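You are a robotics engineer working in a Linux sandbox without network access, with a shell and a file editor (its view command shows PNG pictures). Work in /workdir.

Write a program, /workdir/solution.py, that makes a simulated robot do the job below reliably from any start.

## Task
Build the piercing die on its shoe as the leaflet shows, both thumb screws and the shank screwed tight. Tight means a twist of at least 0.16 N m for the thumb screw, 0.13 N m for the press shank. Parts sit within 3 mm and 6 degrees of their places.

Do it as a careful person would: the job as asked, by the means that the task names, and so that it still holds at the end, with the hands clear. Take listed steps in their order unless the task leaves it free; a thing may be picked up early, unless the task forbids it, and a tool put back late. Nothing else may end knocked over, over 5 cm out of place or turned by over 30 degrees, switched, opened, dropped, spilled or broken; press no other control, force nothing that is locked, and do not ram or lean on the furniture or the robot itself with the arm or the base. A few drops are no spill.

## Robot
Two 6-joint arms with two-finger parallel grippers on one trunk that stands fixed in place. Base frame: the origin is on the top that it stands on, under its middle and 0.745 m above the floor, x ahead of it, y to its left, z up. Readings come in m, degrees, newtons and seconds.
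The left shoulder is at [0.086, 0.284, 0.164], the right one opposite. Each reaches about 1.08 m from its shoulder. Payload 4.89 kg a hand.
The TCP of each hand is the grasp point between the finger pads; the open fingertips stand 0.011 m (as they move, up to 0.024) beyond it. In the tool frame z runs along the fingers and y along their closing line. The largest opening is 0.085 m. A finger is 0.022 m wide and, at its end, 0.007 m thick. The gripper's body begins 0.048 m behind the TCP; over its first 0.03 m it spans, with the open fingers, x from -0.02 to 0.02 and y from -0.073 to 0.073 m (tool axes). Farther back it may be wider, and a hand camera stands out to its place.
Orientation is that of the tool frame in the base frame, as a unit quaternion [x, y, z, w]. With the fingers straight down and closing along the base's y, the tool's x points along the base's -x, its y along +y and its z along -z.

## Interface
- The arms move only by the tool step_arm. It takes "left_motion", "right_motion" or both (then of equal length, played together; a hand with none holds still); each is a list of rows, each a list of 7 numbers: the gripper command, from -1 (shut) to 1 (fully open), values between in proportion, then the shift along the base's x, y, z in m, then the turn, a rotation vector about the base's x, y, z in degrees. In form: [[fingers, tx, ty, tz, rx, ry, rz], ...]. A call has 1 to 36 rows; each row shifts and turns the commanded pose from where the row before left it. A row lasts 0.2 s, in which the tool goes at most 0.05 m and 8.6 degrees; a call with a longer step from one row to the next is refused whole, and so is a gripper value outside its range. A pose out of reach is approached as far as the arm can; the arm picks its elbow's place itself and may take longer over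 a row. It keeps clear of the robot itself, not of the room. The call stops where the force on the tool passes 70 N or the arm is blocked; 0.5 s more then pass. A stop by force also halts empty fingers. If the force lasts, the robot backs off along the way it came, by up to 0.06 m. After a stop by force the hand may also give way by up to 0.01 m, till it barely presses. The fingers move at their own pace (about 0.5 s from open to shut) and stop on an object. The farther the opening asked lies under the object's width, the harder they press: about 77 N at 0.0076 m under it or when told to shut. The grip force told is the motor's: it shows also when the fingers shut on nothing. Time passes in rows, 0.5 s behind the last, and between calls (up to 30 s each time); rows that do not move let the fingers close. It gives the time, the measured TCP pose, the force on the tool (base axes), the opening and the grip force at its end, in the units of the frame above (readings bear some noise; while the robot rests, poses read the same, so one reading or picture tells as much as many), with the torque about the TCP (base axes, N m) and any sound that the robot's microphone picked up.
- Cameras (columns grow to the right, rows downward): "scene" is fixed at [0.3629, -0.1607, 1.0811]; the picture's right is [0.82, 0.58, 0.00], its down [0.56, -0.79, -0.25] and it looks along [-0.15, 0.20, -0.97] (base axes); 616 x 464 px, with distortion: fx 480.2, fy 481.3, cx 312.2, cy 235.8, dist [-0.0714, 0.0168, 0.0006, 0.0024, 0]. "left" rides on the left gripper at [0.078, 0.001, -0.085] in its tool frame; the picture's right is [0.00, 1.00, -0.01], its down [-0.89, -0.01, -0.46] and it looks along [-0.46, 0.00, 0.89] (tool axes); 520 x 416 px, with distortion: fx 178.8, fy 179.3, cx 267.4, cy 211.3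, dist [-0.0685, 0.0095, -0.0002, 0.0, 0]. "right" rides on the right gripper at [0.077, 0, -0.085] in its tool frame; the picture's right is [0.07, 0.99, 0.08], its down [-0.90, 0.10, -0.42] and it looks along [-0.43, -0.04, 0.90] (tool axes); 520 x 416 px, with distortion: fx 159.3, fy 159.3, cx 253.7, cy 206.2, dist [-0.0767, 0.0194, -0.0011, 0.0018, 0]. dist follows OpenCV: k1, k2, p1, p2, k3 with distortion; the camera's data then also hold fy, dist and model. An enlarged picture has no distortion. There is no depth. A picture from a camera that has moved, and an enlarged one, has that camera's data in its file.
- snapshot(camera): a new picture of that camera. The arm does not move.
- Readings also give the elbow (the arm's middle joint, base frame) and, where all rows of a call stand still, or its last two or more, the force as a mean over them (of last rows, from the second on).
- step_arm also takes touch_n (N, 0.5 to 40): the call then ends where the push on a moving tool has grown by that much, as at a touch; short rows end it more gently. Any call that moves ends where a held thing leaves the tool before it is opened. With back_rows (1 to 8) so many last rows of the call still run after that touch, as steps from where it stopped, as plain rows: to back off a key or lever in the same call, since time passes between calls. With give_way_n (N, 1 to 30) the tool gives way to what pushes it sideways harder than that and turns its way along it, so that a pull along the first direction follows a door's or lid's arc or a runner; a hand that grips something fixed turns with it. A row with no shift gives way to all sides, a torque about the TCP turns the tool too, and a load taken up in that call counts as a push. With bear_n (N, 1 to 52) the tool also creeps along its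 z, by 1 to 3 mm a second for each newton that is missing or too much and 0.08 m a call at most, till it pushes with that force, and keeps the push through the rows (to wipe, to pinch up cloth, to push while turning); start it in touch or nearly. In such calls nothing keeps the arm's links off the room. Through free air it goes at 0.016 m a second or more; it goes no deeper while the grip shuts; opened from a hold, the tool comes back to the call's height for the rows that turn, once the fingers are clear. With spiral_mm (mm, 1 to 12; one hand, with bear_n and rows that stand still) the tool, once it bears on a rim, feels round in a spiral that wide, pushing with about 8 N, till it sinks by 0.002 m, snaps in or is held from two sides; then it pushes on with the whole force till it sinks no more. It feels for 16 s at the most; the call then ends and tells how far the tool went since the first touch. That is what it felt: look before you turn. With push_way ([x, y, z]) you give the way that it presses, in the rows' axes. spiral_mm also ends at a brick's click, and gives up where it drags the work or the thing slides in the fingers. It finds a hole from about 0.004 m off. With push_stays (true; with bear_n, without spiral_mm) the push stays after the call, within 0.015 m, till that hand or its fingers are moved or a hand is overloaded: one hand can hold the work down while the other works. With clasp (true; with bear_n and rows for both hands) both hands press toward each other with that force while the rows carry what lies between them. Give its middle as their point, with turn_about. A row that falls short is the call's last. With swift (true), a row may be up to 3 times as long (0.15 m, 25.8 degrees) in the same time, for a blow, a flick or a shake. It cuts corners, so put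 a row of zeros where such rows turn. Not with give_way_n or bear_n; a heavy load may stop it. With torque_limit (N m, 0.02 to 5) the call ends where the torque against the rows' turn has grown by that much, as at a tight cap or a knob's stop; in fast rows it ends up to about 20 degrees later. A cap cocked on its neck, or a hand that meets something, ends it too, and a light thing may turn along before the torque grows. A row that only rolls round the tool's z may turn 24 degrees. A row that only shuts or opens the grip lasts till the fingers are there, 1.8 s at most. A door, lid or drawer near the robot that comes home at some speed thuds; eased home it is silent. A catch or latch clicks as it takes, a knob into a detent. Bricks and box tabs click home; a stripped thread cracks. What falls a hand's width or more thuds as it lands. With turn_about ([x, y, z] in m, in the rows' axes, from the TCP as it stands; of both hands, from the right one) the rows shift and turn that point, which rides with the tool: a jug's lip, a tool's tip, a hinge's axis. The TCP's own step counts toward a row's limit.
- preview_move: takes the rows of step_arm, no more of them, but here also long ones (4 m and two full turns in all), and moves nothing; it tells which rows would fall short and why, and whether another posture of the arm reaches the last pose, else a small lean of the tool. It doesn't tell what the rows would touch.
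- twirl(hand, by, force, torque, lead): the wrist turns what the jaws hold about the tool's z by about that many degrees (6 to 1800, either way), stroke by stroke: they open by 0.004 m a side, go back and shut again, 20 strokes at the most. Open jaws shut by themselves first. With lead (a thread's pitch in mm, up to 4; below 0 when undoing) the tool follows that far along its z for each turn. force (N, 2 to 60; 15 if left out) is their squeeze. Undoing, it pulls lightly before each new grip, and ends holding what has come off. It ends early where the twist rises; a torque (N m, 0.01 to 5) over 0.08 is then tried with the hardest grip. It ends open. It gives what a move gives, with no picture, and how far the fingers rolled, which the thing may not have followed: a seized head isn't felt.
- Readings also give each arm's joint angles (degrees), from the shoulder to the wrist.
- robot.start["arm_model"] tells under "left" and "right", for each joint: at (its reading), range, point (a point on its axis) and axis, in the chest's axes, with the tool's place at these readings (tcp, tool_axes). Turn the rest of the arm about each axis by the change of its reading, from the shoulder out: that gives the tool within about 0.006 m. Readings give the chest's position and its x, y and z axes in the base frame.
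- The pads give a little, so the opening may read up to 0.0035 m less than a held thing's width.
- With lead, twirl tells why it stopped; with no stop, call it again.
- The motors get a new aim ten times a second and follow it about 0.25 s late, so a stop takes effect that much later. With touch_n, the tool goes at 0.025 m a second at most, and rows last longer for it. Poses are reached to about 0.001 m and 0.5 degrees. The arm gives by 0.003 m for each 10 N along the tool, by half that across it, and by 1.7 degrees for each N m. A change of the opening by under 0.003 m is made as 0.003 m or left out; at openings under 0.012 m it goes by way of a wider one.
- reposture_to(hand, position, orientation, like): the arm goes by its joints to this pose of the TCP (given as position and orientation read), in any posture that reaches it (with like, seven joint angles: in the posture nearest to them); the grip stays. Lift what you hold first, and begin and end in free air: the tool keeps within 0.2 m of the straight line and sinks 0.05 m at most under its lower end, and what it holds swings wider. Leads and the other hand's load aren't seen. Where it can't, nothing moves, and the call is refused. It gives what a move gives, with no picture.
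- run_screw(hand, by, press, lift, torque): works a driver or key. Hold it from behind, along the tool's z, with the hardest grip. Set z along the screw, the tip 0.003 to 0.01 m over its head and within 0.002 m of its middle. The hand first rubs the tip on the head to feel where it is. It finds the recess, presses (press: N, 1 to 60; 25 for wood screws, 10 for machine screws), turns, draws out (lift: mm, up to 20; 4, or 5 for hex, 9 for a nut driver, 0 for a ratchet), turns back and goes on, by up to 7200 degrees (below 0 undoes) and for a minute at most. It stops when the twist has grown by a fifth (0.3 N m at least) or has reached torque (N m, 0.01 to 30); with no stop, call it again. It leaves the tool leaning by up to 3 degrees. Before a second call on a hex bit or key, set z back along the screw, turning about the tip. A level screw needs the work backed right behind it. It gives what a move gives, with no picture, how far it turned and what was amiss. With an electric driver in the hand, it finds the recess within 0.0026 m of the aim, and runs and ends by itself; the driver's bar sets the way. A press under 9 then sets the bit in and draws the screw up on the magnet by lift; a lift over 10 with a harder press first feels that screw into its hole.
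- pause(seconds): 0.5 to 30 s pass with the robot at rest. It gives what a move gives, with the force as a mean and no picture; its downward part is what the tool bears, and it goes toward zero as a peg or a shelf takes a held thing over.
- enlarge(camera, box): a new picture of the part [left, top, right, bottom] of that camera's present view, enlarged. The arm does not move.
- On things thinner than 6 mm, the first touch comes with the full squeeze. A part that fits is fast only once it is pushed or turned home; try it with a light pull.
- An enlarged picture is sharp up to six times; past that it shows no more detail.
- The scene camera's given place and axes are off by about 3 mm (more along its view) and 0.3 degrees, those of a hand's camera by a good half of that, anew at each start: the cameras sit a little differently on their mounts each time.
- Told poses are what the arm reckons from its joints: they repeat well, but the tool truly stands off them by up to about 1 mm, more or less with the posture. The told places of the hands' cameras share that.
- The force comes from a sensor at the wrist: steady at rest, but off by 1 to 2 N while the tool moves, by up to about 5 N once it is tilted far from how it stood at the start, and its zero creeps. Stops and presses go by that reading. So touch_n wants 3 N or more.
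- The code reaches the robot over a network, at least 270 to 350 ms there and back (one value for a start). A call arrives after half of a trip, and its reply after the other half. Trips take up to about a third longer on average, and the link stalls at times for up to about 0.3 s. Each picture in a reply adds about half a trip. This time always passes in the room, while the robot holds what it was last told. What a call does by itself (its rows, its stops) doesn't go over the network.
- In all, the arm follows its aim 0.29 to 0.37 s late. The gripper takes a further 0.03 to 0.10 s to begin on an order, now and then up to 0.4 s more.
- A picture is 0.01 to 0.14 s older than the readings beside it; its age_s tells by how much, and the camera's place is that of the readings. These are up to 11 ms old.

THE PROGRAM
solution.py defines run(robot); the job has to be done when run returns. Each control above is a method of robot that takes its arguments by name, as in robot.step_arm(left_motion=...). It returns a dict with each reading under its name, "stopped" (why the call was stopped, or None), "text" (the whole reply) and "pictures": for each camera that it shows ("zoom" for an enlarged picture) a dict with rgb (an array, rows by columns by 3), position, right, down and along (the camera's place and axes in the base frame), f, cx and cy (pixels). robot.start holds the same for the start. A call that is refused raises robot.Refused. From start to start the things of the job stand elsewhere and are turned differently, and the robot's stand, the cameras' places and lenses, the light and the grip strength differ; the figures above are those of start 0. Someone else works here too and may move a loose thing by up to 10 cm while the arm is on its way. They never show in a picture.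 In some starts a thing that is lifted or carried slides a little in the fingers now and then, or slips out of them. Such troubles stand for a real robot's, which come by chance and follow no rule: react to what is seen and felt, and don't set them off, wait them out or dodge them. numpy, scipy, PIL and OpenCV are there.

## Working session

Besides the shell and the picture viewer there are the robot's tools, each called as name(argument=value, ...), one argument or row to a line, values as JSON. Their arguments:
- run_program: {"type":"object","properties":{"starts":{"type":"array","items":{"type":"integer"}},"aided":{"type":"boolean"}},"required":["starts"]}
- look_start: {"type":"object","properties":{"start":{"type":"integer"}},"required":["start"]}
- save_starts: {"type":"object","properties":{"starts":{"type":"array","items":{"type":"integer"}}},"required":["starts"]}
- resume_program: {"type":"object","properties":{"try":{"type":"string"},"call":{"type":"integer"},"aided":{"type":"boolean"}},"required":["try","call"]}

Start 0 reads:
time_s: 0.0
left_position: [0.5202, 0.3703, 0.2903]
left_orientation: [0.001, 1.0, 0.0, 0.0]
left_force: [0.0, 0.0, 0.0]
left_ft_torque: [0.0, 0.0, 0.0]
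left_opening: 0.0851
left_finger_force: 0.0
left_joint angles: [-10.7, -6.1, 0.0, 104.0, 97.9, 90.0, -10.7]
left_elbow: [0.017, 0.4049, 0.5869]
right_position: [0.533, -0.1754, 0.3202]
right_orientation: [0.0, 1.0, 0.0, 0.0]
right_force: [0.0, 0.0, 0.0]
right_ft_torque: [0.0, 0.0, 0.0]
right_opening: 0.0851
right_finger_force: 0.0
right_joint angles: [12.8, 3.2, 0.0, 90.6, 93.8, 90.0, 12.8]
right_elbow: [0.082, -0.4079, 0.5878]
chest position: [-0.0001, 0.0001, 0.164]
chest axes: [[1.0, -0.0001, 0.0], [0.0001, 1.0, 0.0], [0.0, 0.0, 1.0]]
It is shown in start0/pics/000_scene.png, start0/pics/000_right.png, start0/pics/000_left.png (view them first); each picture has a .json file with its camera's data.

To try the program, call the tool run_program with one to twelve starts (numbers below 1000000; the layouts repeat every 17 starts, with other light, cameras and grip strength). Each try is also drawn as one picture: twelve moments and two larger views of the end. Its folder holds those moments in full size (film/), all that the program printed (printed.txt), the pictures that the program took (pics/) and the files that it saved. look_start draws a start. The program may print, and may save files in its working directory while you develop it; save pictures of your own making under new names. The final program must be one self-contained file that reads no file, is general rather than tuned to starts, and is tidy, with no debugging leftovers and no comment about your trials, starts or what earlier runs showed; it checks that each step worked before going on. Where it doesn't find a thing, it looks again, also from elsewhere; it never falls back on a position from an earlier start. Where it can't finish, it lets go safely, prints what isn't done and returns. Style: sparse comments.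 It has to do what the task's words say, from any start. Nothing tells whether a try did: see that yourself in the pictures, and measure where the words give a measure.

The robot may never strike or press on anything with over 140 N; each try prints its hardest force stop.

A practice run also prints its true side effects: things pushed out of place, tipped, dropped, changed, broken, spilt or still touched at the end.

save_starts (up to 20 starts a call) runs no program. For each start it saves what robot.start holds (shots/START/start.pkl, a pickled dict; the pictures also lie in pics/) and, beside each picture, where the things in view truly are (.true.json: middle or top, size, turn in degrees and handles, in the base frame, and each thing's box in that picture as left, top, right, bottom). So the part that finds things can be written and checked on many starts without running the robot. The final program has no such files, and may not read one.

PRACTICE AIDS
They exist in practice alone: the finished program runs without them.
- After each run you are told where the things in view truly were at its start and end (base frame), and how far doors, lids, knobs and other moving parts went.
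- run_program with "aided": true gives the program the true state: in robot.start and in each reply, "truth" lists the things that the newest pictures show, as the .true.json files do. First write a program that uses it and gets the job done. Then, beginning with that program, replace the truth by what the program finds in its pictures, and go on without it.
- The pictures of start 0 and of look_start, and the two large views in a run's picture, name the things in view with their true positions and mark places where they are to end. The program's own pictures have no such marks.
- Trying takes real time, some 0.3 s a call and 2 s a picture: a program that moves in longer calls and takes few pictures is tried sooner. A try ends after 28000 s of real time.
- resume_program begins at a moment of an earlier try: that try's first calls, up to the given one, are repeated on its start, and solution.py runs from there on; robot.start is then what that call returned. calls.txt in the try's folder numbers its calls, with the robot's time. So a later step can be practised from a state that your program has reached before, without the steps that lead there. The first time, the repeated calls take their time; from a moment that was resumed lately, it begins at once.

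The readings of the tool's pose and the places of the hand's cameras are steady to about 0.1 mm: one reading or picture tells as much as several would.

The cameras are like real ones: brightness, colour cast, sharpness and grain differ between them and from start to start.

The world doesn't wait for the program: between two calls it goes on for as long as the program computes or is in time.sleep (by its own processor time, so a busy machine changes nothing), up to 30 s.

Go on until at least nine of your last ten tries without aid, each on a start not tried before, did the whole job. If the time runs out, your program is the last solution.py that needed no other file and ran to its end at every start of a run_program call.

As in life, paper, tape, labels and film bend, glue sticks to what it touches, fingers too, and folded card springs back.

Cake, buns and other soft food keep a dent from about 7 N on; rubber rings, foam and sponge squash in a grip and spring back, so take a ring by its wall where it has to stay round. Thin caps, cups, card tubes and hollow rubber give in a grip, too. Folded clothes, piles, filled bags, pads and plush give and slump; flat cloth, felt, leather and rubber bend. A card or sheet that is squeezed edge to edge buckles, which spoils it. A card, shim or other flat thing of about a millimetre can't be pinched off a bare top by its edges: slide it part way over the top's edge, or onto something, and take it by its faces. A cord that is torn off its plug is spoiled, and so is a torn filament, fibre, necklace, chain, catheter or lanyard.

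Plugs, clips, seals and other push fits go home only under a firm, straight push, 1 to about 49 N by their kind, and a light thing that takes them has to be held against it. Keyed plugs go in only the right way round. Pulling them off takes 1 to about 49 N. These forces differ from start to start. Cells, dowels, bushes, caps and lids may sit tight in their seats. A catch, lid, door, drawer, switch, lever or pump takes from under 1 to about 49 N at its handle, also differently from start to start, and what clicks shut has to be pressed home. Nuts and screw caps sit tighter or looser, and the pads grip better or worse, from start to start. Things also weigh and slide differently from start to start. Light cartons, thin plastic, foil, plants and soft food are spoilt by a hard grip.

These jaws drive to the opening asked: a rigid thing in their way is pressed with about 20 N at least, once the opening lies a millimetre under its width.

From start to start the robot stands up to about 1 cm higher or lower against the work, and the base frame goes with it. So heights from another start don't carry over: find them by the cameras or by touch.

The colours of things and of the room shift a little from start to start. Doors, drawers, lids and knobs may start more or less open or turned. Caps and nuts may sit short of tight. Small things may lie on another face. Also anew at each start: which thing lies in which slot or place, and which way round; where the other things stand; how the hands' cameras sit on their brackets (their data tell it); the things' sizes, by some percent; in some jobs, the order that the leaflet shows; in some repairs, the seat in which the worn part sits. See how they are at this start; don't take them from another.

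```bash
cd /workdir && ls -laR . | head -50 && cat start0/pics/*.json && nproc && free -g && python3 -c "import cv2, scipy, numpy; print(cv2.__version__, scipy.__version__, numpy.__version__)"
```

```text
.:
total 16
drwxr-xr-x  4 agent agent 4096 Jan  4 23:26 .
drwxr-xr-x 22 root  root  4096 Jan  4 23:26 ..
drwxr-xr-x  2 agent agent 4096 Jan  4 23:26 pics
drwxr-xr-x  3 agent agent 4096 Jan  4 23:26 start0

./pics:
total 8
drwxr-xr-x 2 agent agent 4096 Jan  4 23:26 .
drwxr-xr-x 4 agent agent 4096 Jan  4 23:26 ..

./start0:
total 12
drwxr-xr-x 3 agent agent 4096 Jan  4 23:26 .
drwxr-xr-x 4 agent agent 4096 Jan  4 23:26 ..
drwxr-xr-x 2 agent agent 4096 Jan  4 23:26 pics

./start0/pics:
total 1052
drwxr-xr-x 2 agent agent   4096 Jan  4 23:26 .
drwxr-xr-x 3 agent agent   4096 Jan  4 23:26 ..
-rw-r--r-- 1 agent agent    271 Jan  1  1970 000_left.json
-rw-r--r-- 1 agent agent 264997 Jan  1  1970 000_left.png
-rw-r--r-- 1 agent agent    278 Jan  1  1970 000_right.json
-rw-r--r-- 1 agent agent 306827 Jan  1  1970 000_right.png
-rw-r--r-- 1 agent agent    275 Jan  1  1970 000_scene.json
-rw-r--r-- 1 agent agent 479681 Jan  1  1970 000_scene.png
{"position": [0.4423, 0.3729, 0.3754], "right": [0.0047, 1.0, 0.0072], "down": [0.8856, -0.0075, 0.4643], "along": [0.4643, 0.0042, -0.8856], "f": 178.8, "cx": 267.4, "cy": 211.3, "fy": 179.3, "dist": [-0.0685, 0.0095, -0.0002, 0.0, 0], "model": "radial", "age_s": 0.049}{"position": [0.457, -0.1753, 0.4051], "right": [-0.0694, 0.9943, -0.081], "down": [0.8996, 0.0975, 0.4257], "along": [0.4313, -0.0434, -0.9013], "f": 159.3, "cx": 253.7, "cy": 206.2, "fy": 159.3, "dist": [-0.0767, 0.0194, -0.0011, 0.0018, 0], "model": "radial", "age_s": 0.032}{"position": [0.3629, -0.1607, 1.0811], "right": [0.8159, 0.5782, 0.0], "down": [0.5597, -0.7897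, -0.2513], "along": [-0.1453, 0.205, -0.9679], "f": 480.2, "cx": 312.2, "cy": 235.8, "fy": 481.3, "dist": [-0.0714, 0.0168, 0.0006, 0.0024, 0], "model": "radial", "age_s": 0.102}2
               total        used        free      shared  buff/cache   available
Mem:               3           0           3           0           0           3
Swap:              0           0           0
4.12.0 1.16.1 2.3.5
```

View /workdir/start0/pics/000_scene.png

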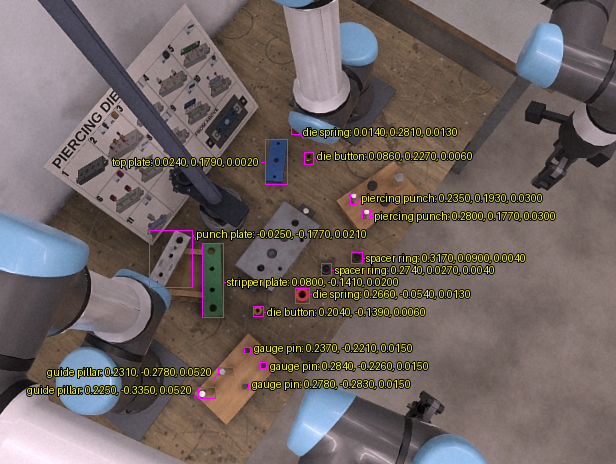

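View /workdir/start0/pics/000_right.png

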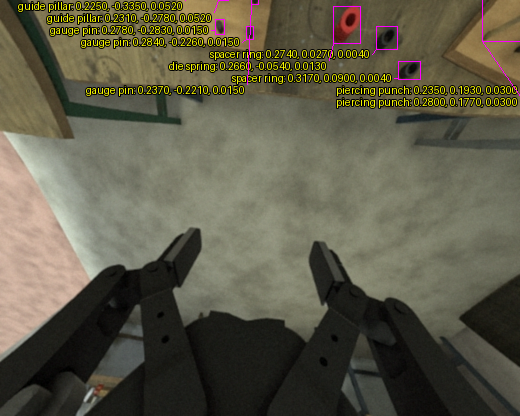

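View /workdir/start0/pics/000_left.png

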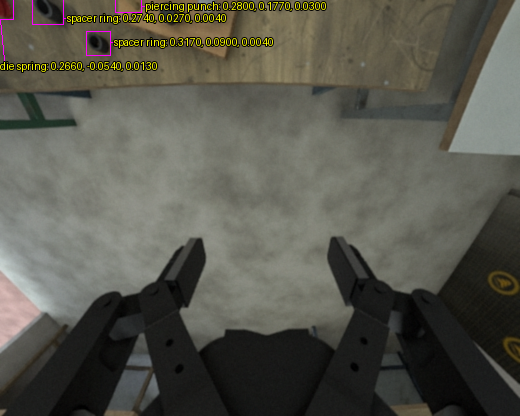

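save_starts(
  starts=[0,1,2,3,4,5,6,7,8,9,10,11,12,13,14,15,16],
)

```text
shots/0: start.pkl, pics/000_scene.true.json, pics/000_right.true.json, pics/000_left.true.json
shots/1: start.pkl, pics/000_scene.true.json, pics/000_right.true.json, pics/000_left.true.json
shots/2: start.pkl, pics/000_scene.true.json, pics/000_right.true.json, pics/000_left.true.json
shots/3: start.pkl, pics/000_scene.true.json, pics/000_right.true.json, pics/000_left.true.json
shots/4: start.pkl, pics/000_scene.true.json, pics/000_right.true.json, pics/000_left.true.json
shots/5: start.pkl, pics/000_scene.true.json, pics/000_right.true.json, pics/000_left.true.json
shots/6: start.pkl, pics/000_scene.true.json, pics/000_right.true.json, pics/000_left.true.json
shots/7: start.pkl, pics/000_scene.true.json, pics/000_right.true.json, pics/000_left.true.json
shots/8: start.pkl, pics/000_scene.true.json, pics/000_right.true.json, pics/000_left.true.json
shots/9: start.pkl, pics/000_scene.true.json, pics/000_right.true.json, pics/000_left.true.json
shots/10: start.pkl, pics/000_scene.true.json, pics/000_right.true.json, pics/000_left.true.json
shots/11: start.pkl, pics/000_scene.true.json, pics/000_right.true.json, pics/000_left.true.json
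shots/12: start.pkl, pics/000_scene.true.json, pics/000_right.true.json, pics/000_left.true.json
shots/13: start.pkl, pics/000_scene.true.json, pics/000_right.true.json, pics/000_left.true.json
shots/14: start.pkl, pics/000_scene.true.json, pics/000_right.true.json, pics/000_left.true.json
shots/15: start.pkl, pics/000_scene.true.json, pics/000_right.true.json, pics/000_left.true.json
shots/16: start.pkl, pics/000_scene.true.json, pics/000_right.true.json, pics/000_left.true.json
```

look_start(
  start=1,
)

```text
time_s: 0.0
left_position: [0.5372, 0.162, 0.2974]
left_orientation: [0.0, 1.0, 0.0, 0.0]
left_force: [0.0, 0.0, 0.0]
left_ft_torque: [0.0, 0.0, 0.0]
left_opening: 0.0853
left_finger_force: 0.0
left_joint angles: [14.1, 4.9, 0.0, 92.1, 97.0, 90.0, 14.0]
left_elbow: [0.094, 0.404, 0.5869]
right_position: [0.5904, -0.3434, 0.2487]
right_orientation: [0.001, 1.0, 0.0, 0.001]
right_force: [0.0, 0.0, 0.0]
right_ft_torque: [0.0, 0.0, 0.0]
right_opening: 0.0853
right_finger_force: 0.0
right_joint angles: [-6.2, 5.3, 0.0, 99.0, 104.3, 90.0, -6.2]
right_elbow: [0.0989, -0.417, 0.5872]
chest position: [0.0002, 0.0001, 0.164]
chest axes: [[1.0, -0.0004, 0.0], [0.0004, 1.0, 0.0], [0.0, 0.0, 1.0]]
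pictures: runs/002_start1/pics/000_scene.png, runs/002_start1/pics/000_right.png, runs/002_start1/pics/000_left.png
```

```bash
cd /workdir && cat shots/0/pics/000_scene.true.json; echo; python3 -c "
import pickle
d=pickle.load(open('shots/0/start.pkl','rb'))
for k,v in d.items():
    if k=='pictures':
        for c,p in v.items():
            print(c,{a:(b if a!='rgb' else b.shape) for a,b in p.items()})
    else: print(k,v)
"; ls shots/0/pics
```

```text
{"time_s": 0.0, "things": [{"name": "guide pillar", "centre": [0.225, -0.335, 0.052], "size": [0.015, 0.015, 0.103], "yaw": 137.0, "tilt": 0, "foot_top_z": [0.001, 0.104], "box": [198, 387, 215, 398]}, {"name": "die button", "centre": [0.204, -0.139, 0.006], "size": [0.021, 0.021, 0.023], "yaw": 107.0, "tilt": 0, "foot_top_z": [-0.005, 0.018], "box": [253, 306, 263, 316]}, {"name": "spacer ring", "centre": [0.274, 0.027, 0.004], "size": [0.024, 0.024, 0.017], "yaw": 89.0, "tilt": 0, "foot_top_z": [-0.005, 0.012], "box": [321, 263, 331, 275]}, {"name": "die spring", "centre": [0.266, -0.054, 0.013], "size": [0.031, 0.029, 0.036], "yaw": 86.0, "tilt": 0, "foot_top_z": [-0.005, 0.031], "box": [295, 288, 309, 303]}, {"name": "piercing punch", "centre": [0.235, 0.193, 0.03], "size": [0.013, 0.013, 0.059], "yaw": 38.0, "tilt": 0, "foot_top_z": [0.001, 0.06], "box": [350, 193, 357, 204]}, {"name": "guide pillar", "centre": [0.231, -0.278, 0.052], "size": [0.015, 0.015, 0.103], "yaw": -24.0, "tilt": 0, "foot_top_z": [0.001, 0.104], "box": [218, 367, 233, 375]}, {"name": "die button", "centre": [0.086, 0.227, 0.006], "size": [0.021, 0.021, 0.023], "yaw": 70.0, "tilt": 0, "foot_top_z": [-0.005, 0.018], "box": [304, 152, 313, 164]}, {"name": "spacer ring", "centre": [0.317, 0.09, 0.004], "size": [0.024, 0.024, 0.017], "yaw": 50.0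, "tilt": 0, "foot_top_z": [-0.005, 0.012], "box": [351, 252, 362, 263]}, {"name": "die spring", "centre": [0.014, 0.281, 0.013], "size": [0.031, 0.029, 0.036], "yaw": 112.0, "tilt": 0, "foot_top_z": [-0.005, 0.031], "box": [291, 127, 299, 134]}, {"name": "piercing punch", "centre": [0.28, 0.177, 0.03], "size": [0.013, 0.013, 0.059], "yaw": 177.0, "tilt": 0, "foot_top_z": [0.001, 0.06], "box": [362, 209, 370, 219]}, {"name": "gauge pin", "centre": [0.237, -0.221, 0.015], "size": [0.012, 0.012, 0.029], "yaw": -24.0, "tilt": 0, "foot_top_z": [0.001, 0.029], "box": [244, 347, 250, 353]}, {"name": "gauge pin", "centre": [0.278, -0.283, 0.015], "size": [0.012, 0.012, 0.029], "yaw": 180.0, "tilt": 0, "foot_top_z": [0.001, 0.029], "box": [241, 383, 248, 389]}, {"name": "gauge pin", "centre": [0.284, -0.226, 0.015], "size": [0.012, 0.012, 0.029], "yaw": 7.0, "tilt": 0, "foot_top_z": [0.001, 0.029], "box": [260, 362, 266, 368]}, {"name": "stripper plate", "centre": [0.08, -0.141, 0.02], "size": [0.164, 0.042, 0.008], "yaw": -51.0, "tilt": 0, "foot_top_z": [0.016, 0.024], "box": [202, 243, 223, 317]}, {"name": "punch plate", "centre": [-0.025, -0.177, 0.021], "size": [0.164, 0.042, 0.01], "yaw": -80.0, "tilt": 0, "foot_top_z": [0.016, 0.026], "box": [149, 230, 192, 287]}, {"name": "top plate", "centre": [0.024, 0.179, 0.002], "size": [0.111, 0.042, 0.013], "yaw": 120.0, "tilt": 0, "foot_top_z": [-0.005, 0.008], "box": [265, 139, 287, 184]}]}
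stopped None
text time_s: 0.0
left_position: [0.5202, 0.3703, 0.2903]
left_orientation: [0.001, 1.0, 0.0, 0.0]
left_force: [0.0, 0.0, 0.0]
left_ft_torque: [0.0, 0.0, 0.0]
left_opening: 0.0851
left_finger_force: 0.0
left_joint angles: [-10.7, -6.1, 0.0, 104.0, 97.9, 90.0, -10.7]
left_elbow: [0.017, 0.4049, 0.5869]
right_position: [0.533, -0.1754, 0.3202]
right_orientation: [0.0, 1.0, 0.0, 0.0]
right_force: [0.0, 0.0, 0.0]
right_ft_torque: [0.0, 0.0, 0.0]
right_opening: 0.0851
right_finger_force: 0.0
right_joint angles: [12.8, 3.2, 0.0, 90.6, 93.8, 90.0, 12.8]
right_elbow: [0.082, -0.4079, 0.5878]
chest position: [-0.0001, 0.0001, 0.164]
chest axes: [[1.0, -0.0001, 0.0], [0.0001, 1.0, 0.0], [0.0, 0.0, 1.0]]
time_s 0.0
left_position [0.5202, 0.3703, 0.2903]
left_orientation [0.001, 1.0, 0.0, 0.0]
left_force [0.0, 0.0, 0.0]
left_ft_torque [0.0, 0.0, 0.0]
left_opening 0.0851
left_finger_force 0.0
left_joint angles [-10.7, -6.1, 0.0, 104.0, 97.9, 90.0, -10.7]
left_elbow [0.017, 0.4049, 0.5869]
right_position [0.533, -0.1754, 0.3202]
right_orientation [0.0, 1.0, 0.0, 0.0]
right_force [0.0, 0.0, 0.0]
right_ft_torque [0.0, 0.0, 0.0]
right_opening 0.0851
right_finger_force 0.0
right_joint angles [12.8, 3.2, 0.0, 90.6, 93.8, 90.0, 12.8]
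right_elbow [0.082, -0.4079, 0.5878]
chest position [-0.0001, 0.0001, 0.164]
chest axes [[1.0, -0.0001, 0.0], [0.0001, 1.0, 0.0], [0.0, 0.0, 1.0]]
scene {'position': array([ 0.3629, -0.1607,  1.0811]), 'right': array([0.8159, 0.5782, 0.    ]), 'down': array([ 0.5597, -0.7897, -0.2513]), 'along': array([-0.1453,  0.205 , -0.9679]), 'f': 480.2, 'cx': 312.2, 'cy': 235.8, 'fy': 481.3, 'dist': array([-0.0714,  0.0168,  0.0006,  0.0024,  0.    ]), 'model': 'radial', 'age_s': 0.102, 'rgb': (464, 616, 3)}
right {'position': array([ 0.457 , -0.1753,  0.4051]), 'right': array([-0.0694,  0.9943, -0.081 ]), 'down': array([0.8996, 0.0975, 0.4257]), 'along': array([ 0.4313, -0.0434, -0.9013]), 'f': 159.3, 'cx': 253.7, 'cy': 206.2, 'fy': 159.3, 'dist': array([-0.0767,  0.0194, -0.0011,  0.0018,  0.    ]), 'model': 'radial', 'age_s': 0.032, 'rgb': (416, 520, 3)}
left {'position': array([0.4423, 0.3729, 0.3754]), 'right': array([0.0047, 1.    , 0.0072]), 'down': array([ 0.8856, -0.0075,  0.4643]), 'along': array([ 0.4643,  0.0042, -0.8856]), 'f': 178.8, 'cx': 267.4, 'cy': 211.3, 'fy': 179.3, 'dist': array([-0.0685,  0.0095, -0.0002,  0.    ,  0.    ]), 'model': 'radial', 'age_s': 0.049, 'rgb': (416, 520, 3)}
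arm_model {'left': {'at': [-10.65, -6.09, 0.0, 104.02, 97.93, 90.02, -10.71], 'range': [[-170.0, 170.0], [-95.0, 112.0], [0.0, 0.0], [2.0, 164.0], [-66.0, 273.0], [-170.0, 170.0], [-175.0, 175.0]], 'point': [[0.06, 0.42, 0.0], [0.0855, 0.2844, 0.0], [0.0855, 0.2844, 0.0], [0.017, 0.4048, 0.4226], [0.3985, 0.4766, 0.3685], [0.422, 0.3517, 0.3685], [0.5203, 0.3703, 0.2685]], 'axis': [[0.0, 0.0, -1.0], [-0.1848, 0.9828, 0.0], [0.0, 0.0, 0.0], [-0.1848, 0.9828, 0.0], [0.1848, -0.9828, 0.0], [0.9828, 0.1848, -0.0001], [0.0002, -0.0004, 1.0]], 'slides': [False, False, False, False, False, False, False], 'tcp': [0.5202, 0.3703, 0.1265], 'tool_axes': [[-1.0, 0.0011, 0.0002], [0.0011, 1.0, 0.0004], [-0.0002, 0.0004, -1.0]]}, 'right': {'at': [12.77, 3.24, 0.0, 90.57, 93.81, 89.99, 12.76], 'range': [[-170.0, 170.0], [-95.0, 112.0], [0.0, 0.0], [2.0, 164.0], [-66.0, 273.0], [-170.0, 170.0], [-175.0, 175.0]], 'point': [[0.06, -0.42, 0.0], [0.0295, -0.2854, 0.0], [0.0295, -0.2854, 0.0], [0.0819, -0.4079, 0.4244], [0.4633, -0.3214, 0.3983], [0.4353, -0.1975, 0.3983], [0.5328, -0.1754, 0.2983]], 'axis': [[0.0, 0.0, 1.0], [-0.221, 0.9753, 0.0], [0.0, 0.0, 0.0], [-0.221, 0.9753, 0.0], [0.221, -0.9753, 0.0], [-0.9753, -0.221, 0.0], [-0.0001, 0.0003, -1.0]], 'slides': [False, False, False, False, False, False, False], 'tcp': [0.5328, -0.1754, 0.1562], 'tool_axes': [[-1.0, -0.0003, 0.0001], [-0.0003, 1.0, 0.0003], [-0.0001, 0.0003, -1.0]]}}
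000_left.json
000_left.png
000_left.true.json
000_right.json
000_right.png
000_right.true.json
000_scene.json
000_scene.png
000_scene.true.json
```

View /workdir/runs/002_start1/pics/000_scene.png

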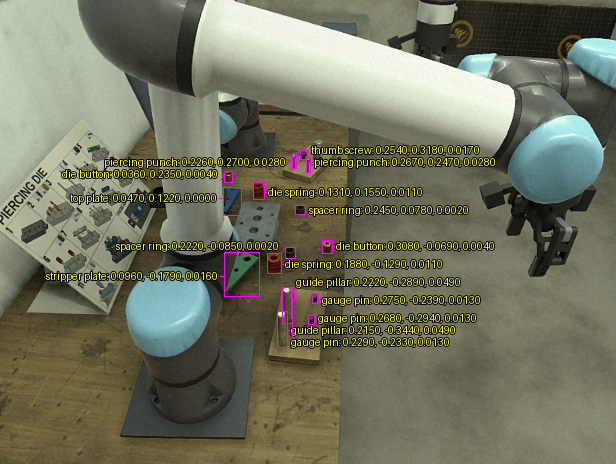

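```bash
cd /workdir && mkdir -p dev && cat > dev/montage.py <<'E'
import pickle, numpy as np, cv2
ims=[]
for s in range(17):
    d=pickle.load(open(f'shots/{s}/start.pkl','rb'))
    p=d['pictures']['scene']
    im=p['rgb'][:,:,::-1].copy()
    print(s,im.shape,p['position'],p['along'],p['f'],[ (d['pictures'][c]['rgb'].shape,d['pictures'][c]['f']) for c in ('left','right')],d['left_position'],d['right_position'])
    im=cv2.resize(im,(616,464))
    cv2.putText(im,str(s),(10,30),0,1,(0,255,255),2)
    ims.append(im)
ims.append(ims[0]*0)
for k in range(3):
    g=ims[k*6:k*6+6]
    cv2.imwrite(f'dev/m{k}.png',np.vstack([np.hstack(g[:3]),np.hstack(g[3:])]))
E
python3 dev/montage.py
```

```text
0 (464, 616, 3) [ 0.3629 -0.1607  1.0811] [-0.1453  0.205  -0.9679] 480.2 [((416, 520, 3), 178.8), ((416, 520, 3), 159.3)] [0.5202, 0.3703, 0.2903] [0.533, -0.1754, 0.3202]
1 (464, 616, 3) [ 0.2554 -0.8046  0.6716] [ 0.0056  0.7585 -0.6517] 426.4 [((416, 520, 3), 173.3), ((416, 520, 3), 144.1)] [0.5372, 0.162, 0.2974] [0.5904, -0.3434, 0.2487]
2 (464, 616, 3) [0.5792 0.1654 0.9917] [-0.3379 -0.221  -0.9149] 478.9 [((416, 520, 3), 173.0), ((416, 520, 3), 192.5)] [0.5993, 0.2733, 0.2704] [0.5462, -0.127, 0.3316]
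3 (464, 616, 3) [ 0.4691 -0.1138  1.1111] [-0.2871  0.1621 -0.9441] 601.0 [((416, 520, 3), 175.4), ((416, 520, 3), 155.4)] [0.5973, 0.4243, 0.2688] [0.5511, -0.105, 0.2964]
4 (464, 616, 3) [0.4232 0.1386 1.0996] [-0.1976 -0.1329 -0.9712] 446.5 [((416, 520, 3), 161.7), ((416, 520, 3), 182.8)] [0.5042, 0.462, 0.3314] [0.475, -0.0134, 0.2977]
5 (464, 616, 3) [ 0.7113 -0.6675  0.7191] [-0.5149  0.5886 -0.6232] 589.2 [((416, 520, 3), 172.2), ((416, 520, 3), 192.9)] [0.6622, 0.418, 0.2738] [0.5503, -0.1107, 0.2552]
6 (464, 616, 3) [0.4527 0.0413 1.0726] [-0.212  -0.0562 -0.9756] 458.4 [((416, 520, 3), 157.0), ((416, 520, 3), 176.6)] [0.4979, 0.403, 0.3011] [0.5457, -0.131, 0.2548]
7 (464, 616, 3) [0.5036 0.1104 1.1512] [-0.2458 -0.1014 -0.964 ] 522.5 [((416, 520, 3), 163.8), ((416, 520, 3), 167.6)] [0.6141, 0.4917, 0.3233] [0.547, -0.1255, 0.2703]
8 (464, 616, 3) [ 0.3638 -0.1244  1.104 ] [-0.1702  0.1918 -0.9666] 525.1 [((416, 520, 3), 183.8), ((416, 520, 3), 162.7)] [0.5161, 0.3762, 0.3478] [0.4748, -0.007, 0.3406]
9 (464, 616, 3) [0.3843 0.0305 1.0915] [-0.1395 -0.1017 -0.985 ] 471.1 [((416, 520, 3), 188.2), ((416, 520, 3), 154.5)] [0.5177, 0.216, 0.3465] [0.6253, -0.2608, 0.2908]
10 (464, 616, 3) [ 0.6447 -0.5898  0.6785] [-0.431   0.6664 -0.6084] 547.8 [((416, 520, 3), 236.2), ((416, 520, 3), 220.4)] [0.5159, 0.525, 0.2434] [0.4746, -0.0122, 0.2645]
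11 (464, 616, 3) [0.5873 0.0499 1.0433] [-0.3418 -0.0739 -0.9369] 470.0 [((416, 520, 3), 176.0), ((416, 520, 3), 178.8)] [0.5182, 0.2147, 0.3226] [0.5891, -0.2945, 0.3268]
12 (464, 616, 3) [ 0.6495 -0.6322  0.8882] [-0.3413  0.6213 -0.7053] 577.6 [((416, 520, 3), 186.3), ((416, 520, 3), 158.5)] [0.5917, 0.2376, 0.3326] [0.683, -0.4124, 0.2754]
13 (464, 616, 3) [ 0.454  -0.0655  1.0671] [-0.3135  0.1501 -0.9376] 566.2 [((416, 520, 3), 225.8), ((416, 520, 3), 154.9)] [0.455, 0.4469, 0.2624] [0.5609, -0.0183, 0.3056]
14 (464, 616, 3) [ 0.6508 -0.572   0.6903] [-0.4871  0.6135 -0.6215] 595.1 [((416, 520, 3), 161.2), ((416, 520, 3), 174.5)] [0.4629, 0.4136, 0.3413] [0.556, -0.0737, 0.3437]
15 (464, 616, 3) [0.5475 0.1236 1.1471] [-0.2981 -0.0981 -0.9495] 524.4 [((416, 520, 3), 167.8), ((416, 520, 3), 192.9)] [0.6266, 0.465, 0.352] [0.548, -0.12, 0.2564]
16 (464, 616, 3) [ 0.3894 -0.2539  1.0155] [-0.1588  0.2888 -0.9441] 522.1 [((416, 520, 3), 174.6), ((416, 520, 3), 189.5)] [0.541, 0.2452, 0.2714] [0.4965, -0.2609, 0.3053]
```

View /workdir/dev/m0.png

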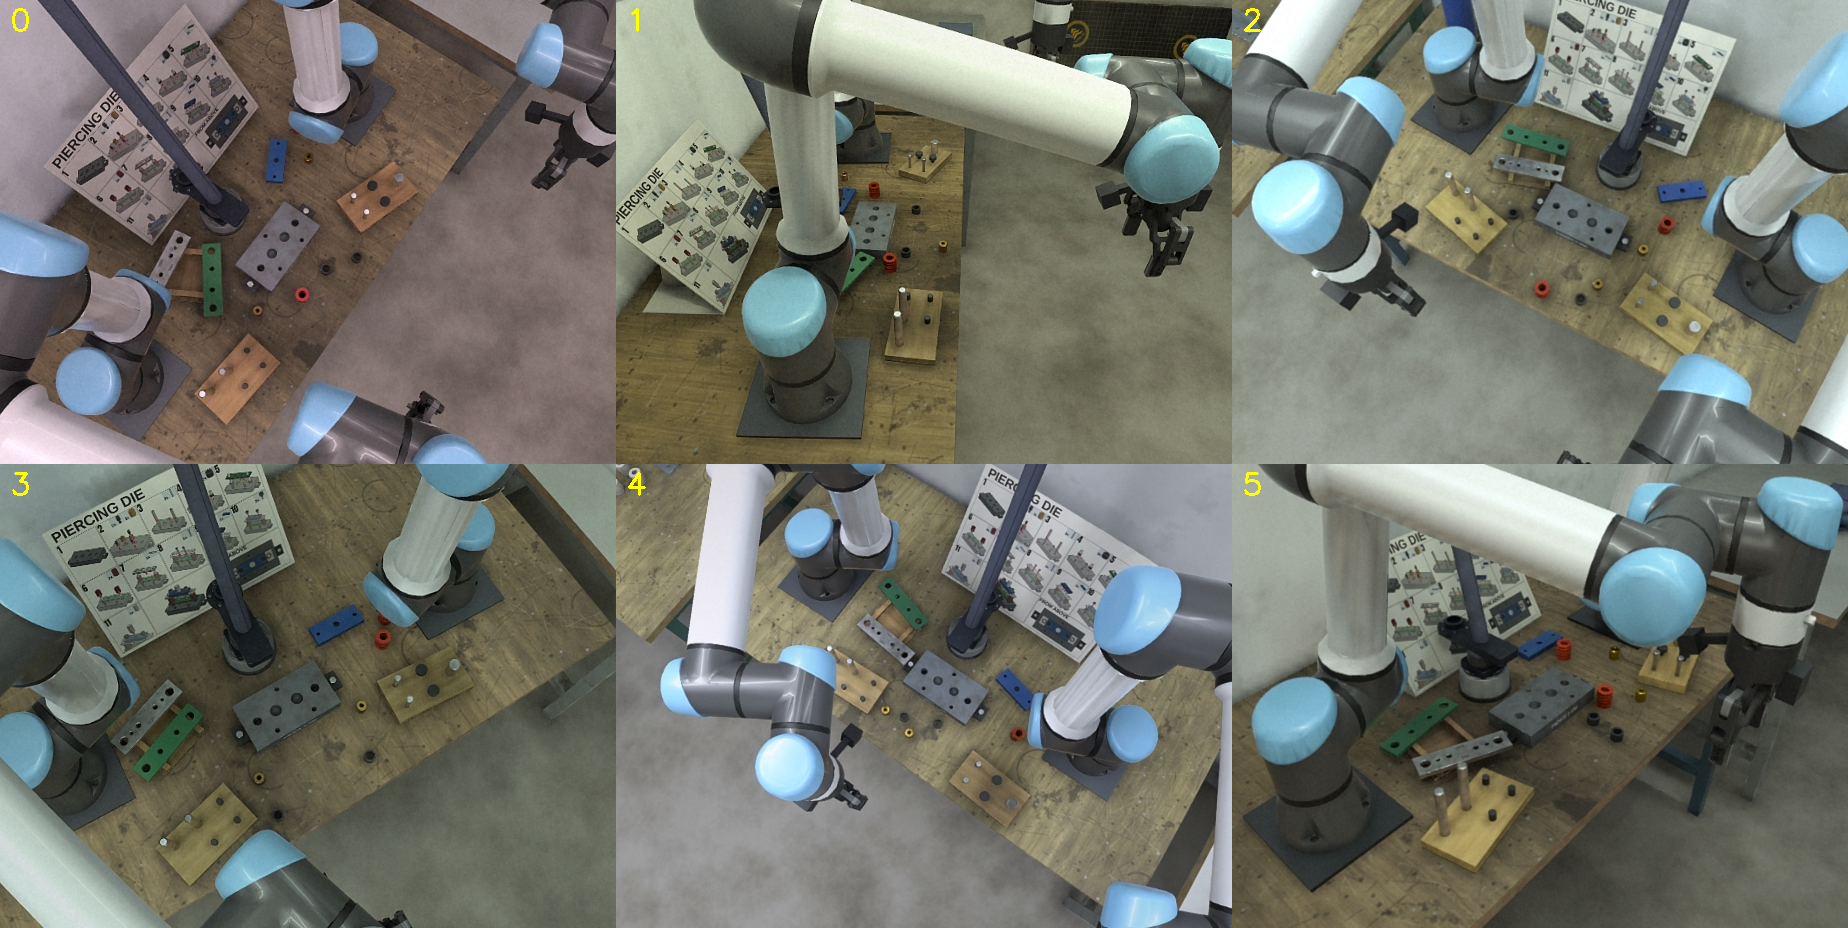

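View /workdir/dev/m1.png

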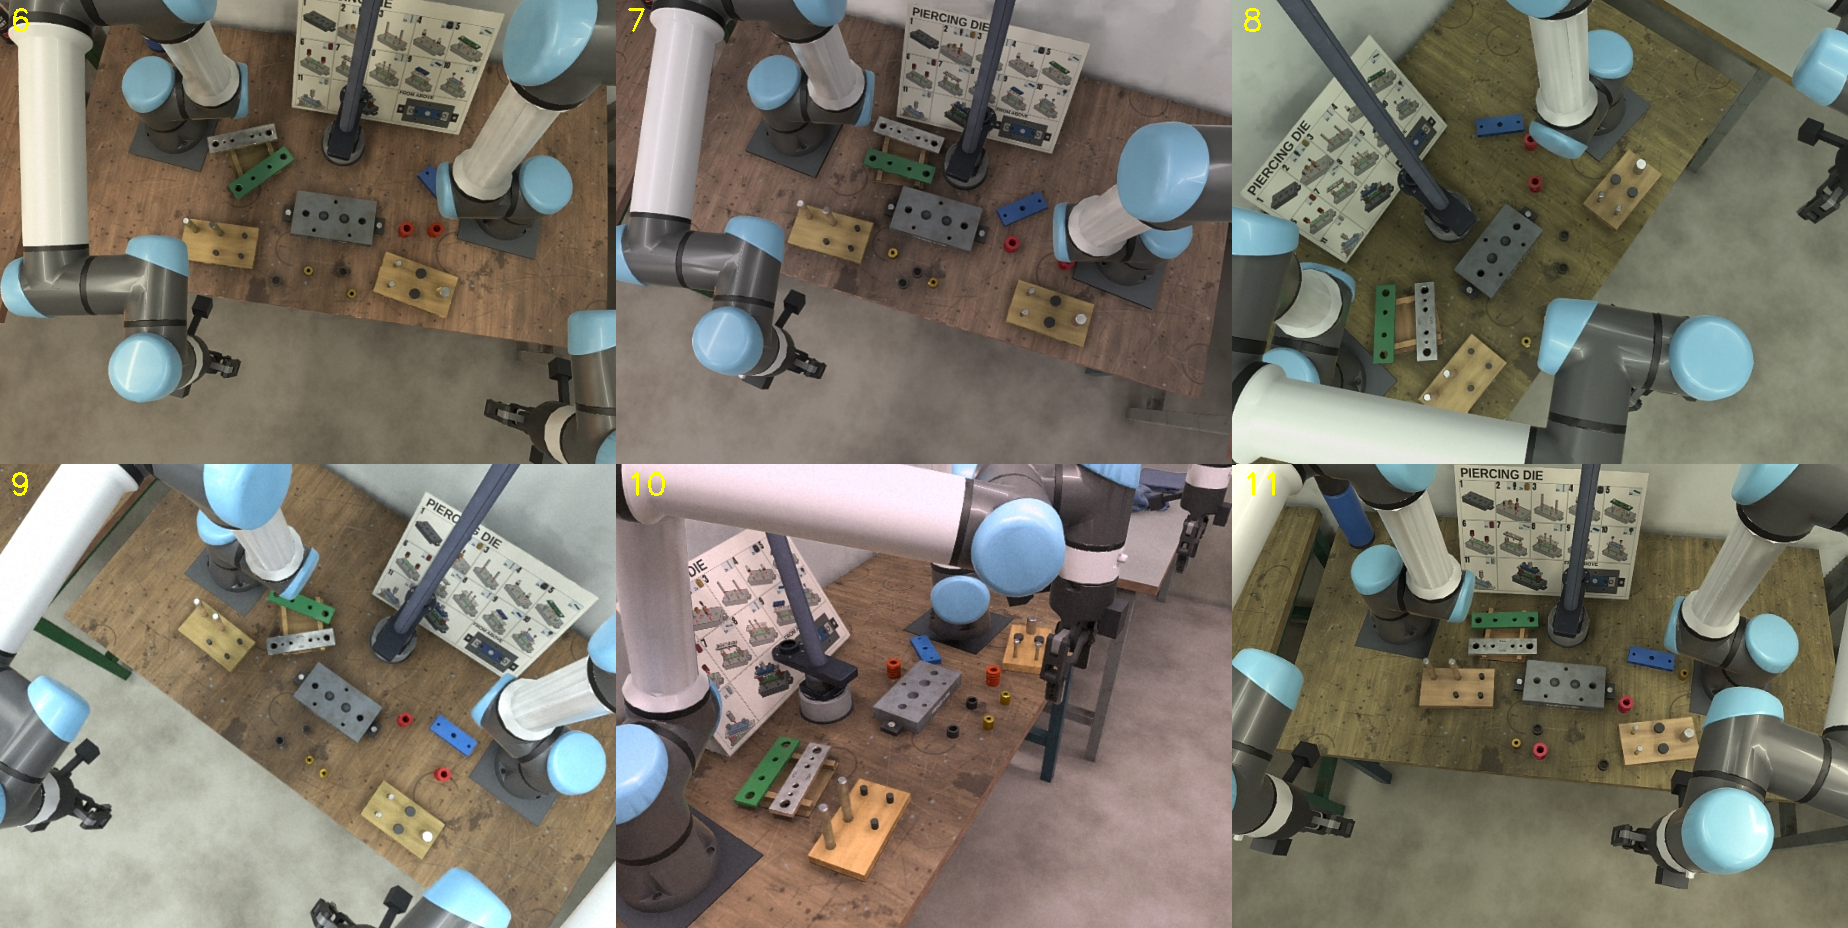

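```bash
cd /workdir && cat > solution.py <<'E'
import numpy as np, cv2, pickle
def proj(p, X):
    d=np.asarray(X,float)-p['position']
    x=d@p['right']/(d@p['along']); y=d@p['down']/(d@p['along'])
    return np.array([x*p['f']+p['cx'], y*p['f']+p['cy']])
def run(robot):
    p=robot.start['pictures']['scene']
    print([m for m in dir(robot) if not m.startswith('_')])
    boxes=[[215,0,425,140],[220,10,320,85],[315,10,420,88],[220,65,325,140],[315,65,420,140],[275,170,390,260]]
    for b in boxes:
        r=robot.enlarge(camera='scene',box=b)
        z=r['pictures']['zoom']
        print({a:(b if a!='rgb' else b.shape) for a,b in z.items()})
        print(r['text'], list(r.keys()))
    print(r.get('truth'))
    print(robot.start.get('truth'))
E
```

```text
(no output)
```

run_program(
  starts=[11],
  aided=true,
)

```text
start 11: the program ran to its end; ended at 3 s after 6 calls; force stops 0; side effects: none; picture: runs/003_start11/film.png
truly, at the start (base frame, m): guide pillar middle [0.206, -0.287, 0.058], turned -138.0 degrees; die button middle [0.324, -0.057, 0.011], turned 90.0 degrees; spacer ring middle [0.279, -0.018, 0.009], turned 93.0 degrees; die spring middle [0.18, 0.17, 0.018], turned 106.0 degrees; piercing punch middle [0.245, 0.196, 0.035], turned 149.0 degrees; guide pillar middle [0.195, -0.23, 0.058], turned 157.0 degrees; die button middle [0.072, 0.298, 0.011], turned 145.0 degrees; spacer ring middle [0.33, 0.145, 0.009], turned 88.0 degrees; die spring middle [0.332, -0.001, 0.018], turned 98.0 degrees; piercing punch middle [0.291, 0.211, 0.035], turned 161.0 degrees; gauge pin middle [0.184, -0.174, 0.02], turned 178.0 degrees; gauge pin middle [0.242, -0.221, 0.02], turned -34.0 degrees; gauge pin middle [0.231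, -0.164, 0.02], turned 68.0 degrees; stripper plate middle [0.024, -0.156, 0.025], turned -77.0 degrees; punch plate middle [0.097, -0.143, 0.026], turned 102.0 degrees; top plate middle [0.043, 0.217, 0.007], turned 90.0 degrees
truly, at the end (base frame, m): guide pillar middle [0.206, -0.287, 0.058], turned -138.0 degrees; die button middle [0.324, -0.057, 0.011], turned 90.0 degrees; spacer ring middle [0.279, -0.018, 0.009], turned 93.0 degrees; die spring middle [0.18, 0.17, 0.018], turned 106.0 degrees; piercing punch middle [0.245, 0.196, 0.035], turned 149.0 degrees; guide pillar middle [0.195, -0.23, 0.058], turned 157.0 degrees; die button middle [0.072, 0.298, 0.011], turned 145.0 degrees; spacer ring middle [0.33, 0.145, 0.009], turned 88.0 degrees; die spring middle [0.332, -0.001, 0.018], turned 98.0 degrees; piercing punch middle [0.291, 0.211, 0.035], turned 161.0 degrees; gauge pin middle [0.184, -0.174, 0.02], turned 178.0 degrees; gauge pin middle [0.242, -0.221, 0.02], turned -34.0 degrees; gauge pin middle [0.231, -0.164, 0.02], turned 68.0 degrees; stripper plate middle [0.024, -0.156, 0.025], turned -77.0 degrees; punch plate middle [0.097, -0.143, 0.026], turned 102.0 degrees; top plate middle [0.043, 0.217, 0.007], turned 90.0 degrees
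[0.166, 0.042, 0.01], 'yaw': 102.0, 'tilt': 0, 'foot_top_z': [0.021, 0.031]}, {'name': 'top plate', 'centre': [0.043, 0.217, 0.007], 'size': [0.112, 0.042, 0.013], 'yaw': 90.0, 'tilt': 0, 'foot_top_z': [0.0, 0.013]}]
[{'name': 'guide pillar', 'centre': [0.206, -0.287, 0.058], 'size': [0.015, 0.015, 0.104], 'yaw': -138.0, 'tilt': 0, 'foot_top_z': [0.006, 0.11]}, {'name': 'die button', 'centre': [0.324, -0.057, 0.011], 'size': [0.021, 0.021, 0.023], 'yaw': 90.0, 'tilt': 0, 'foot_top_z': [0.0, 0.023]}, {'name': 'spacer ring', 'centre': [0.279, -0.018, 0.009], 'size': [0.024, 0.024, 0.017], 'yaw': 93.0, 'tilt': 0, 'foot_top_z': [0.0, 0.017]}, {'name': 'die spring', 'centre': [0.18, 0.17, 0.018], 'size': [0.031, 0.029, 0.037], 'yaw': 106.0, 'tilt': 0, 'foot_top_z': [0.0, 0.036]}, {'name': 'piercing punch', 'centre': [0.245, 0.196, 0.035], 'size': [0.013, 0.013, 0.06], 'yaw': 149.0, 'tilt': 0, 'foot_top_z': [0.006, 0.065]}, {'name': 'guide pillar', 'centre': [0.195, -0.23, 0.058], 'size': [0.015, 0.015, 0.104], 'yaw': 157.0, 'tilt': 0, 'foot_top_z': [0.006, 0.11]}, {'name': 'die button', 'centre': [0.072, 0.298, 0.011], 'size': [0.021, 0.021, 0.023], 'yaw': 145.0, 'tilt': 0, 'foot_top_z': [0.0, 0.023]}, {'name': 'spacer ring', 'centre': [0.33, 0.145, 0.009], 'size': [0.024, 0.024, 0.017], 'yaw': 88.0, 'tilt': 0, 'foot_top_z': [0.0, 0.017]}, {'name': 'die spring', 'centre': [0.332, -0.001, 0.018], 'size': [0.031, 0.029, 0.037], 'yaw': 98.0, 'tilt': 0, 'foot_top_z': [0.0, 0.036]}, {'name': 'piercing punch', 'centre': [0.291, 0.211, 0.035], 'size': [0.013, 0.013, 0.06], 'yaw': 161.0, 'tilt': 0, 'foot_top_z': [0.006, 0.065]}, {'name': 'gauge pin', 'centre': [0.184, -0.174, 0.02], 'size': [0.013, 0.013, 0.029], 'yaw': 178.0, 'tilt': 0, 'foot_top_z': [0.006, 0.034]}, {'name': 'gauge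 pin', 'centre': [0.242, -0.221, 0.02], 'size': [0.013, 0.013, 0.029], 'yaw': -34.0, 'tilt': 0, 'foot_top_z': [0.006, 0.034]}, {'name': 'gauge pin', 'centre': [0.231, -0.164, 0.02], 'size': [0.013, 0.013, 0.029], 'yaw': 68.0, 'tilt': 0, 'foot_top_z': [0.006, 0.034]}, {'name': 'stripper plate', 'centre': [0.024, -0.156, 0.025], 'size': [0.166, 0.042, 0.008], 'yaw': -77.0, 'tilt': 0, 'foot_top_z': [0.021, 0.029]}, {'name': 'punch plate', 'centre': [0.097, -0.143, 0.026], 'size': [0.166, 0.042, 0.01], 'yaw': 102.0, 'tilt': 0, 'foot_top_z': [0.021, 0.031]}, {'name': 'top plate', 'centre': [0.043, 0.217, 0.007], 'size': [0.112, 0.042, 0.013], 'yaw': 90.0, 'tilt': 0, 'foot_top_z': [0.0, 0.013]}]
```

```bash
cd /workdir && ls -R runs/003_start11 | head -50; head -c 2500 runs/003_start11/printed.txt; cat runs/003_start11/calls.txt
```

```text
runs/003_start11:
calls.txt
film
film.png
pics
printed.txt
solution.py

runs/003_start11/film:
00_0s.png
01_0s.png
02_0s.png
03_0s.png
04_0s.png
05_0s.png
06_3s.png
07_3s.png
08_3s.png
09_3s.png
10_3s.png
11_3s.png

runs/003_start11/pics:
000_left.json
000_left.png
000_right.json
000_right.png
000_scene.json
000_scene.png
001_zoom.json
001_zoom.png
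002_zoom.json
002_zoom.png
003_zoom.json
003_zoom.png
004_zoom.json
004_zoom.png
005_zoom.json
005_zoom.png
006_zoom.json
006_zoom.png
['Refused', 'start']
{'position': array([0.5873, 0.0499, 1.0433]), 'right': array([-0.2114,  0.9774,  0.    ]), 'down': array([ 0.9157,  0.198 , -0.3497]), 'along': array([-0.3418, -0.0739, -0.9369]), 'f': 1353.7, 'cx': 264.1, 'cy': 714.4, 'age_s': 0.036, 'rgb': (462, 616, 3)}
2.88 times; it has an f, cx and cy of its own ['stopped', 'text', '2.88 times; it has an f, cx and cy of its own', 'truth', 'pictures']
{'position': array([0.5873, 0.0499, 1.0433]), 'right': array([-0.2114,  0.9774,  0.    ]), 'down': array([ 0.9157,  0.198 , -0.3497]), 'along': array([-0.3418, -0.0739, -0.9369]), 'f': 2788.6, 'cx': 520.0, 'cy': 1381.8, 'age_s': 0.031, 'rgb': (462, 616, 3)}
5.93 times; it has an f, cx and cy of its own ['stopped', 'text', '5.93 times; it has an f, cx and cy of its own', 'truth', 'pictures']
{'position': array([0.5873, 0.0499, 1.0433]), 'right': array([-0.2114,  0.9774,  0.    ]), 'down': array([ 0.9157,  0.198 , -0.3497]), 'along': array([-0.3418, -0.0739, -0.9369]), 'f': 2681.8, 'cx': -54.1, 'cy': 1329.4, 'age_s': 0.032, 'rgb': (462, 616, 3)}
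5.71 times; it has an f, cx and cy of its own ['stopped', 'text', '5.71 times; it has an f, cx and cy of its own', 'truth', 'pictures']
{'position': array([0.5873, 0.0499, 1.0433]), 'right': array([-0.2114,  0.9774,  0.    ]), 'down': array([ 0.9157,  0.198 , -0.3497]), 'along': array([-0.3418, -0.0739, -0.9369]), 'f': 2730.5, 'cx': 499.3, 'cy': 1030.3, 'age_s': 0.033, 'rgb': (462, 616, 3)}
5.81 times; it has an f, cx and cy of its own ['stopped', 'text', '5.81 times; it has an f, cx and cy of its own', 'truth', 'pictures']
{'position': array([0.5873, 0.0499, 1.0433]), 'right': array([-0.2114,  0.9774,  0.    ]), 'down': array([ 0.9157,  0.198 , -0.3497]), 'along': array([-0.3418, -0.0739, -0.9369]), 'f': 2723.8, 'cx': -58.0, 'cy': 1028.9, 'age_s': 0.021, 'rgb': (462, 616, 3)}
5.80 times; it has an f, cx and cy of its own ['stopped', 'text', '5.80 times; it has an f, cx and cy of its own', 'truth', 'pictures']
{'position': array([0.5873, 0.0499, 1.0433]), 'right': array([-0.2114,  0.9774,  0.    ]), 'down': array([ 0.9157,  0.198 , -0.3497]), 'along': array([-0.3418, -0.0739, -0.9369]), 'f': 2403.1, 'cx': 166.7, 'cy': 354.0, 'age_s': 0.045, 'rgb': (462, 616, 3)}
5.11 times; it has an f, cx and cy of its own ['stopped', 'text', '5.11 times; it has an f, cx and cy of its own', 'truth', 'pictures']
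[{'name': 'guide pillar', 'centre': [0.206, -0.287, 0.058], 'size': [0.015, 0.015, 0.104], 'yaw': -138.0, 'tilt': 0, 1 0.2 s enlarge
2 0.6 s enlarge
3 1.1 s enlarge
4 1.6 s enlarge
5 2.1 s enlarge
6 2.5 s enlarge
```

```bash
cd /workdir && cat > dev/tile.py <<'E'
import sys, cv2, numpy as np
out=sys.argv[1]; nc=int(sys.argv[2]); sc=float(sys.argv[3]); fs=sys.argv[4:]
ims=[cv2.imread(f) for f in fs]
H=max(i.shape[0] for i in ims); W=max(i.shape[1] for i in ims)
H=int(H*sc);W=int(W*sc)
nr=-(-len(ims)//nc)
o=np.zeros((nr*H,nc*W,3),np.uint8)
for k,(i,f) in enumerate(zip(ims,fs)):
    i=cv2.resize(i,(int(i.shape[1]*sc),int(i.shape[0]*sc)),interpolation=cv2.INTER_AREA if sc<1 else cv2.INTER_CUBIC)
    cv2.putText(i,f.split('/')[-1][:-4],(3,12),0,0.4,(0,255,255),1)
    o[k//nc*H:k//nc*H+i.shape[0],k%nc*W:k%nc*W+i.shape[1]]=i
cv2.imwrite(out,o)
E
python3 dev/tile.py dev/t.png 2 1.4 runs/003_start11/pics/00[2-5]_zoom.png
```

```text
(no output)
```

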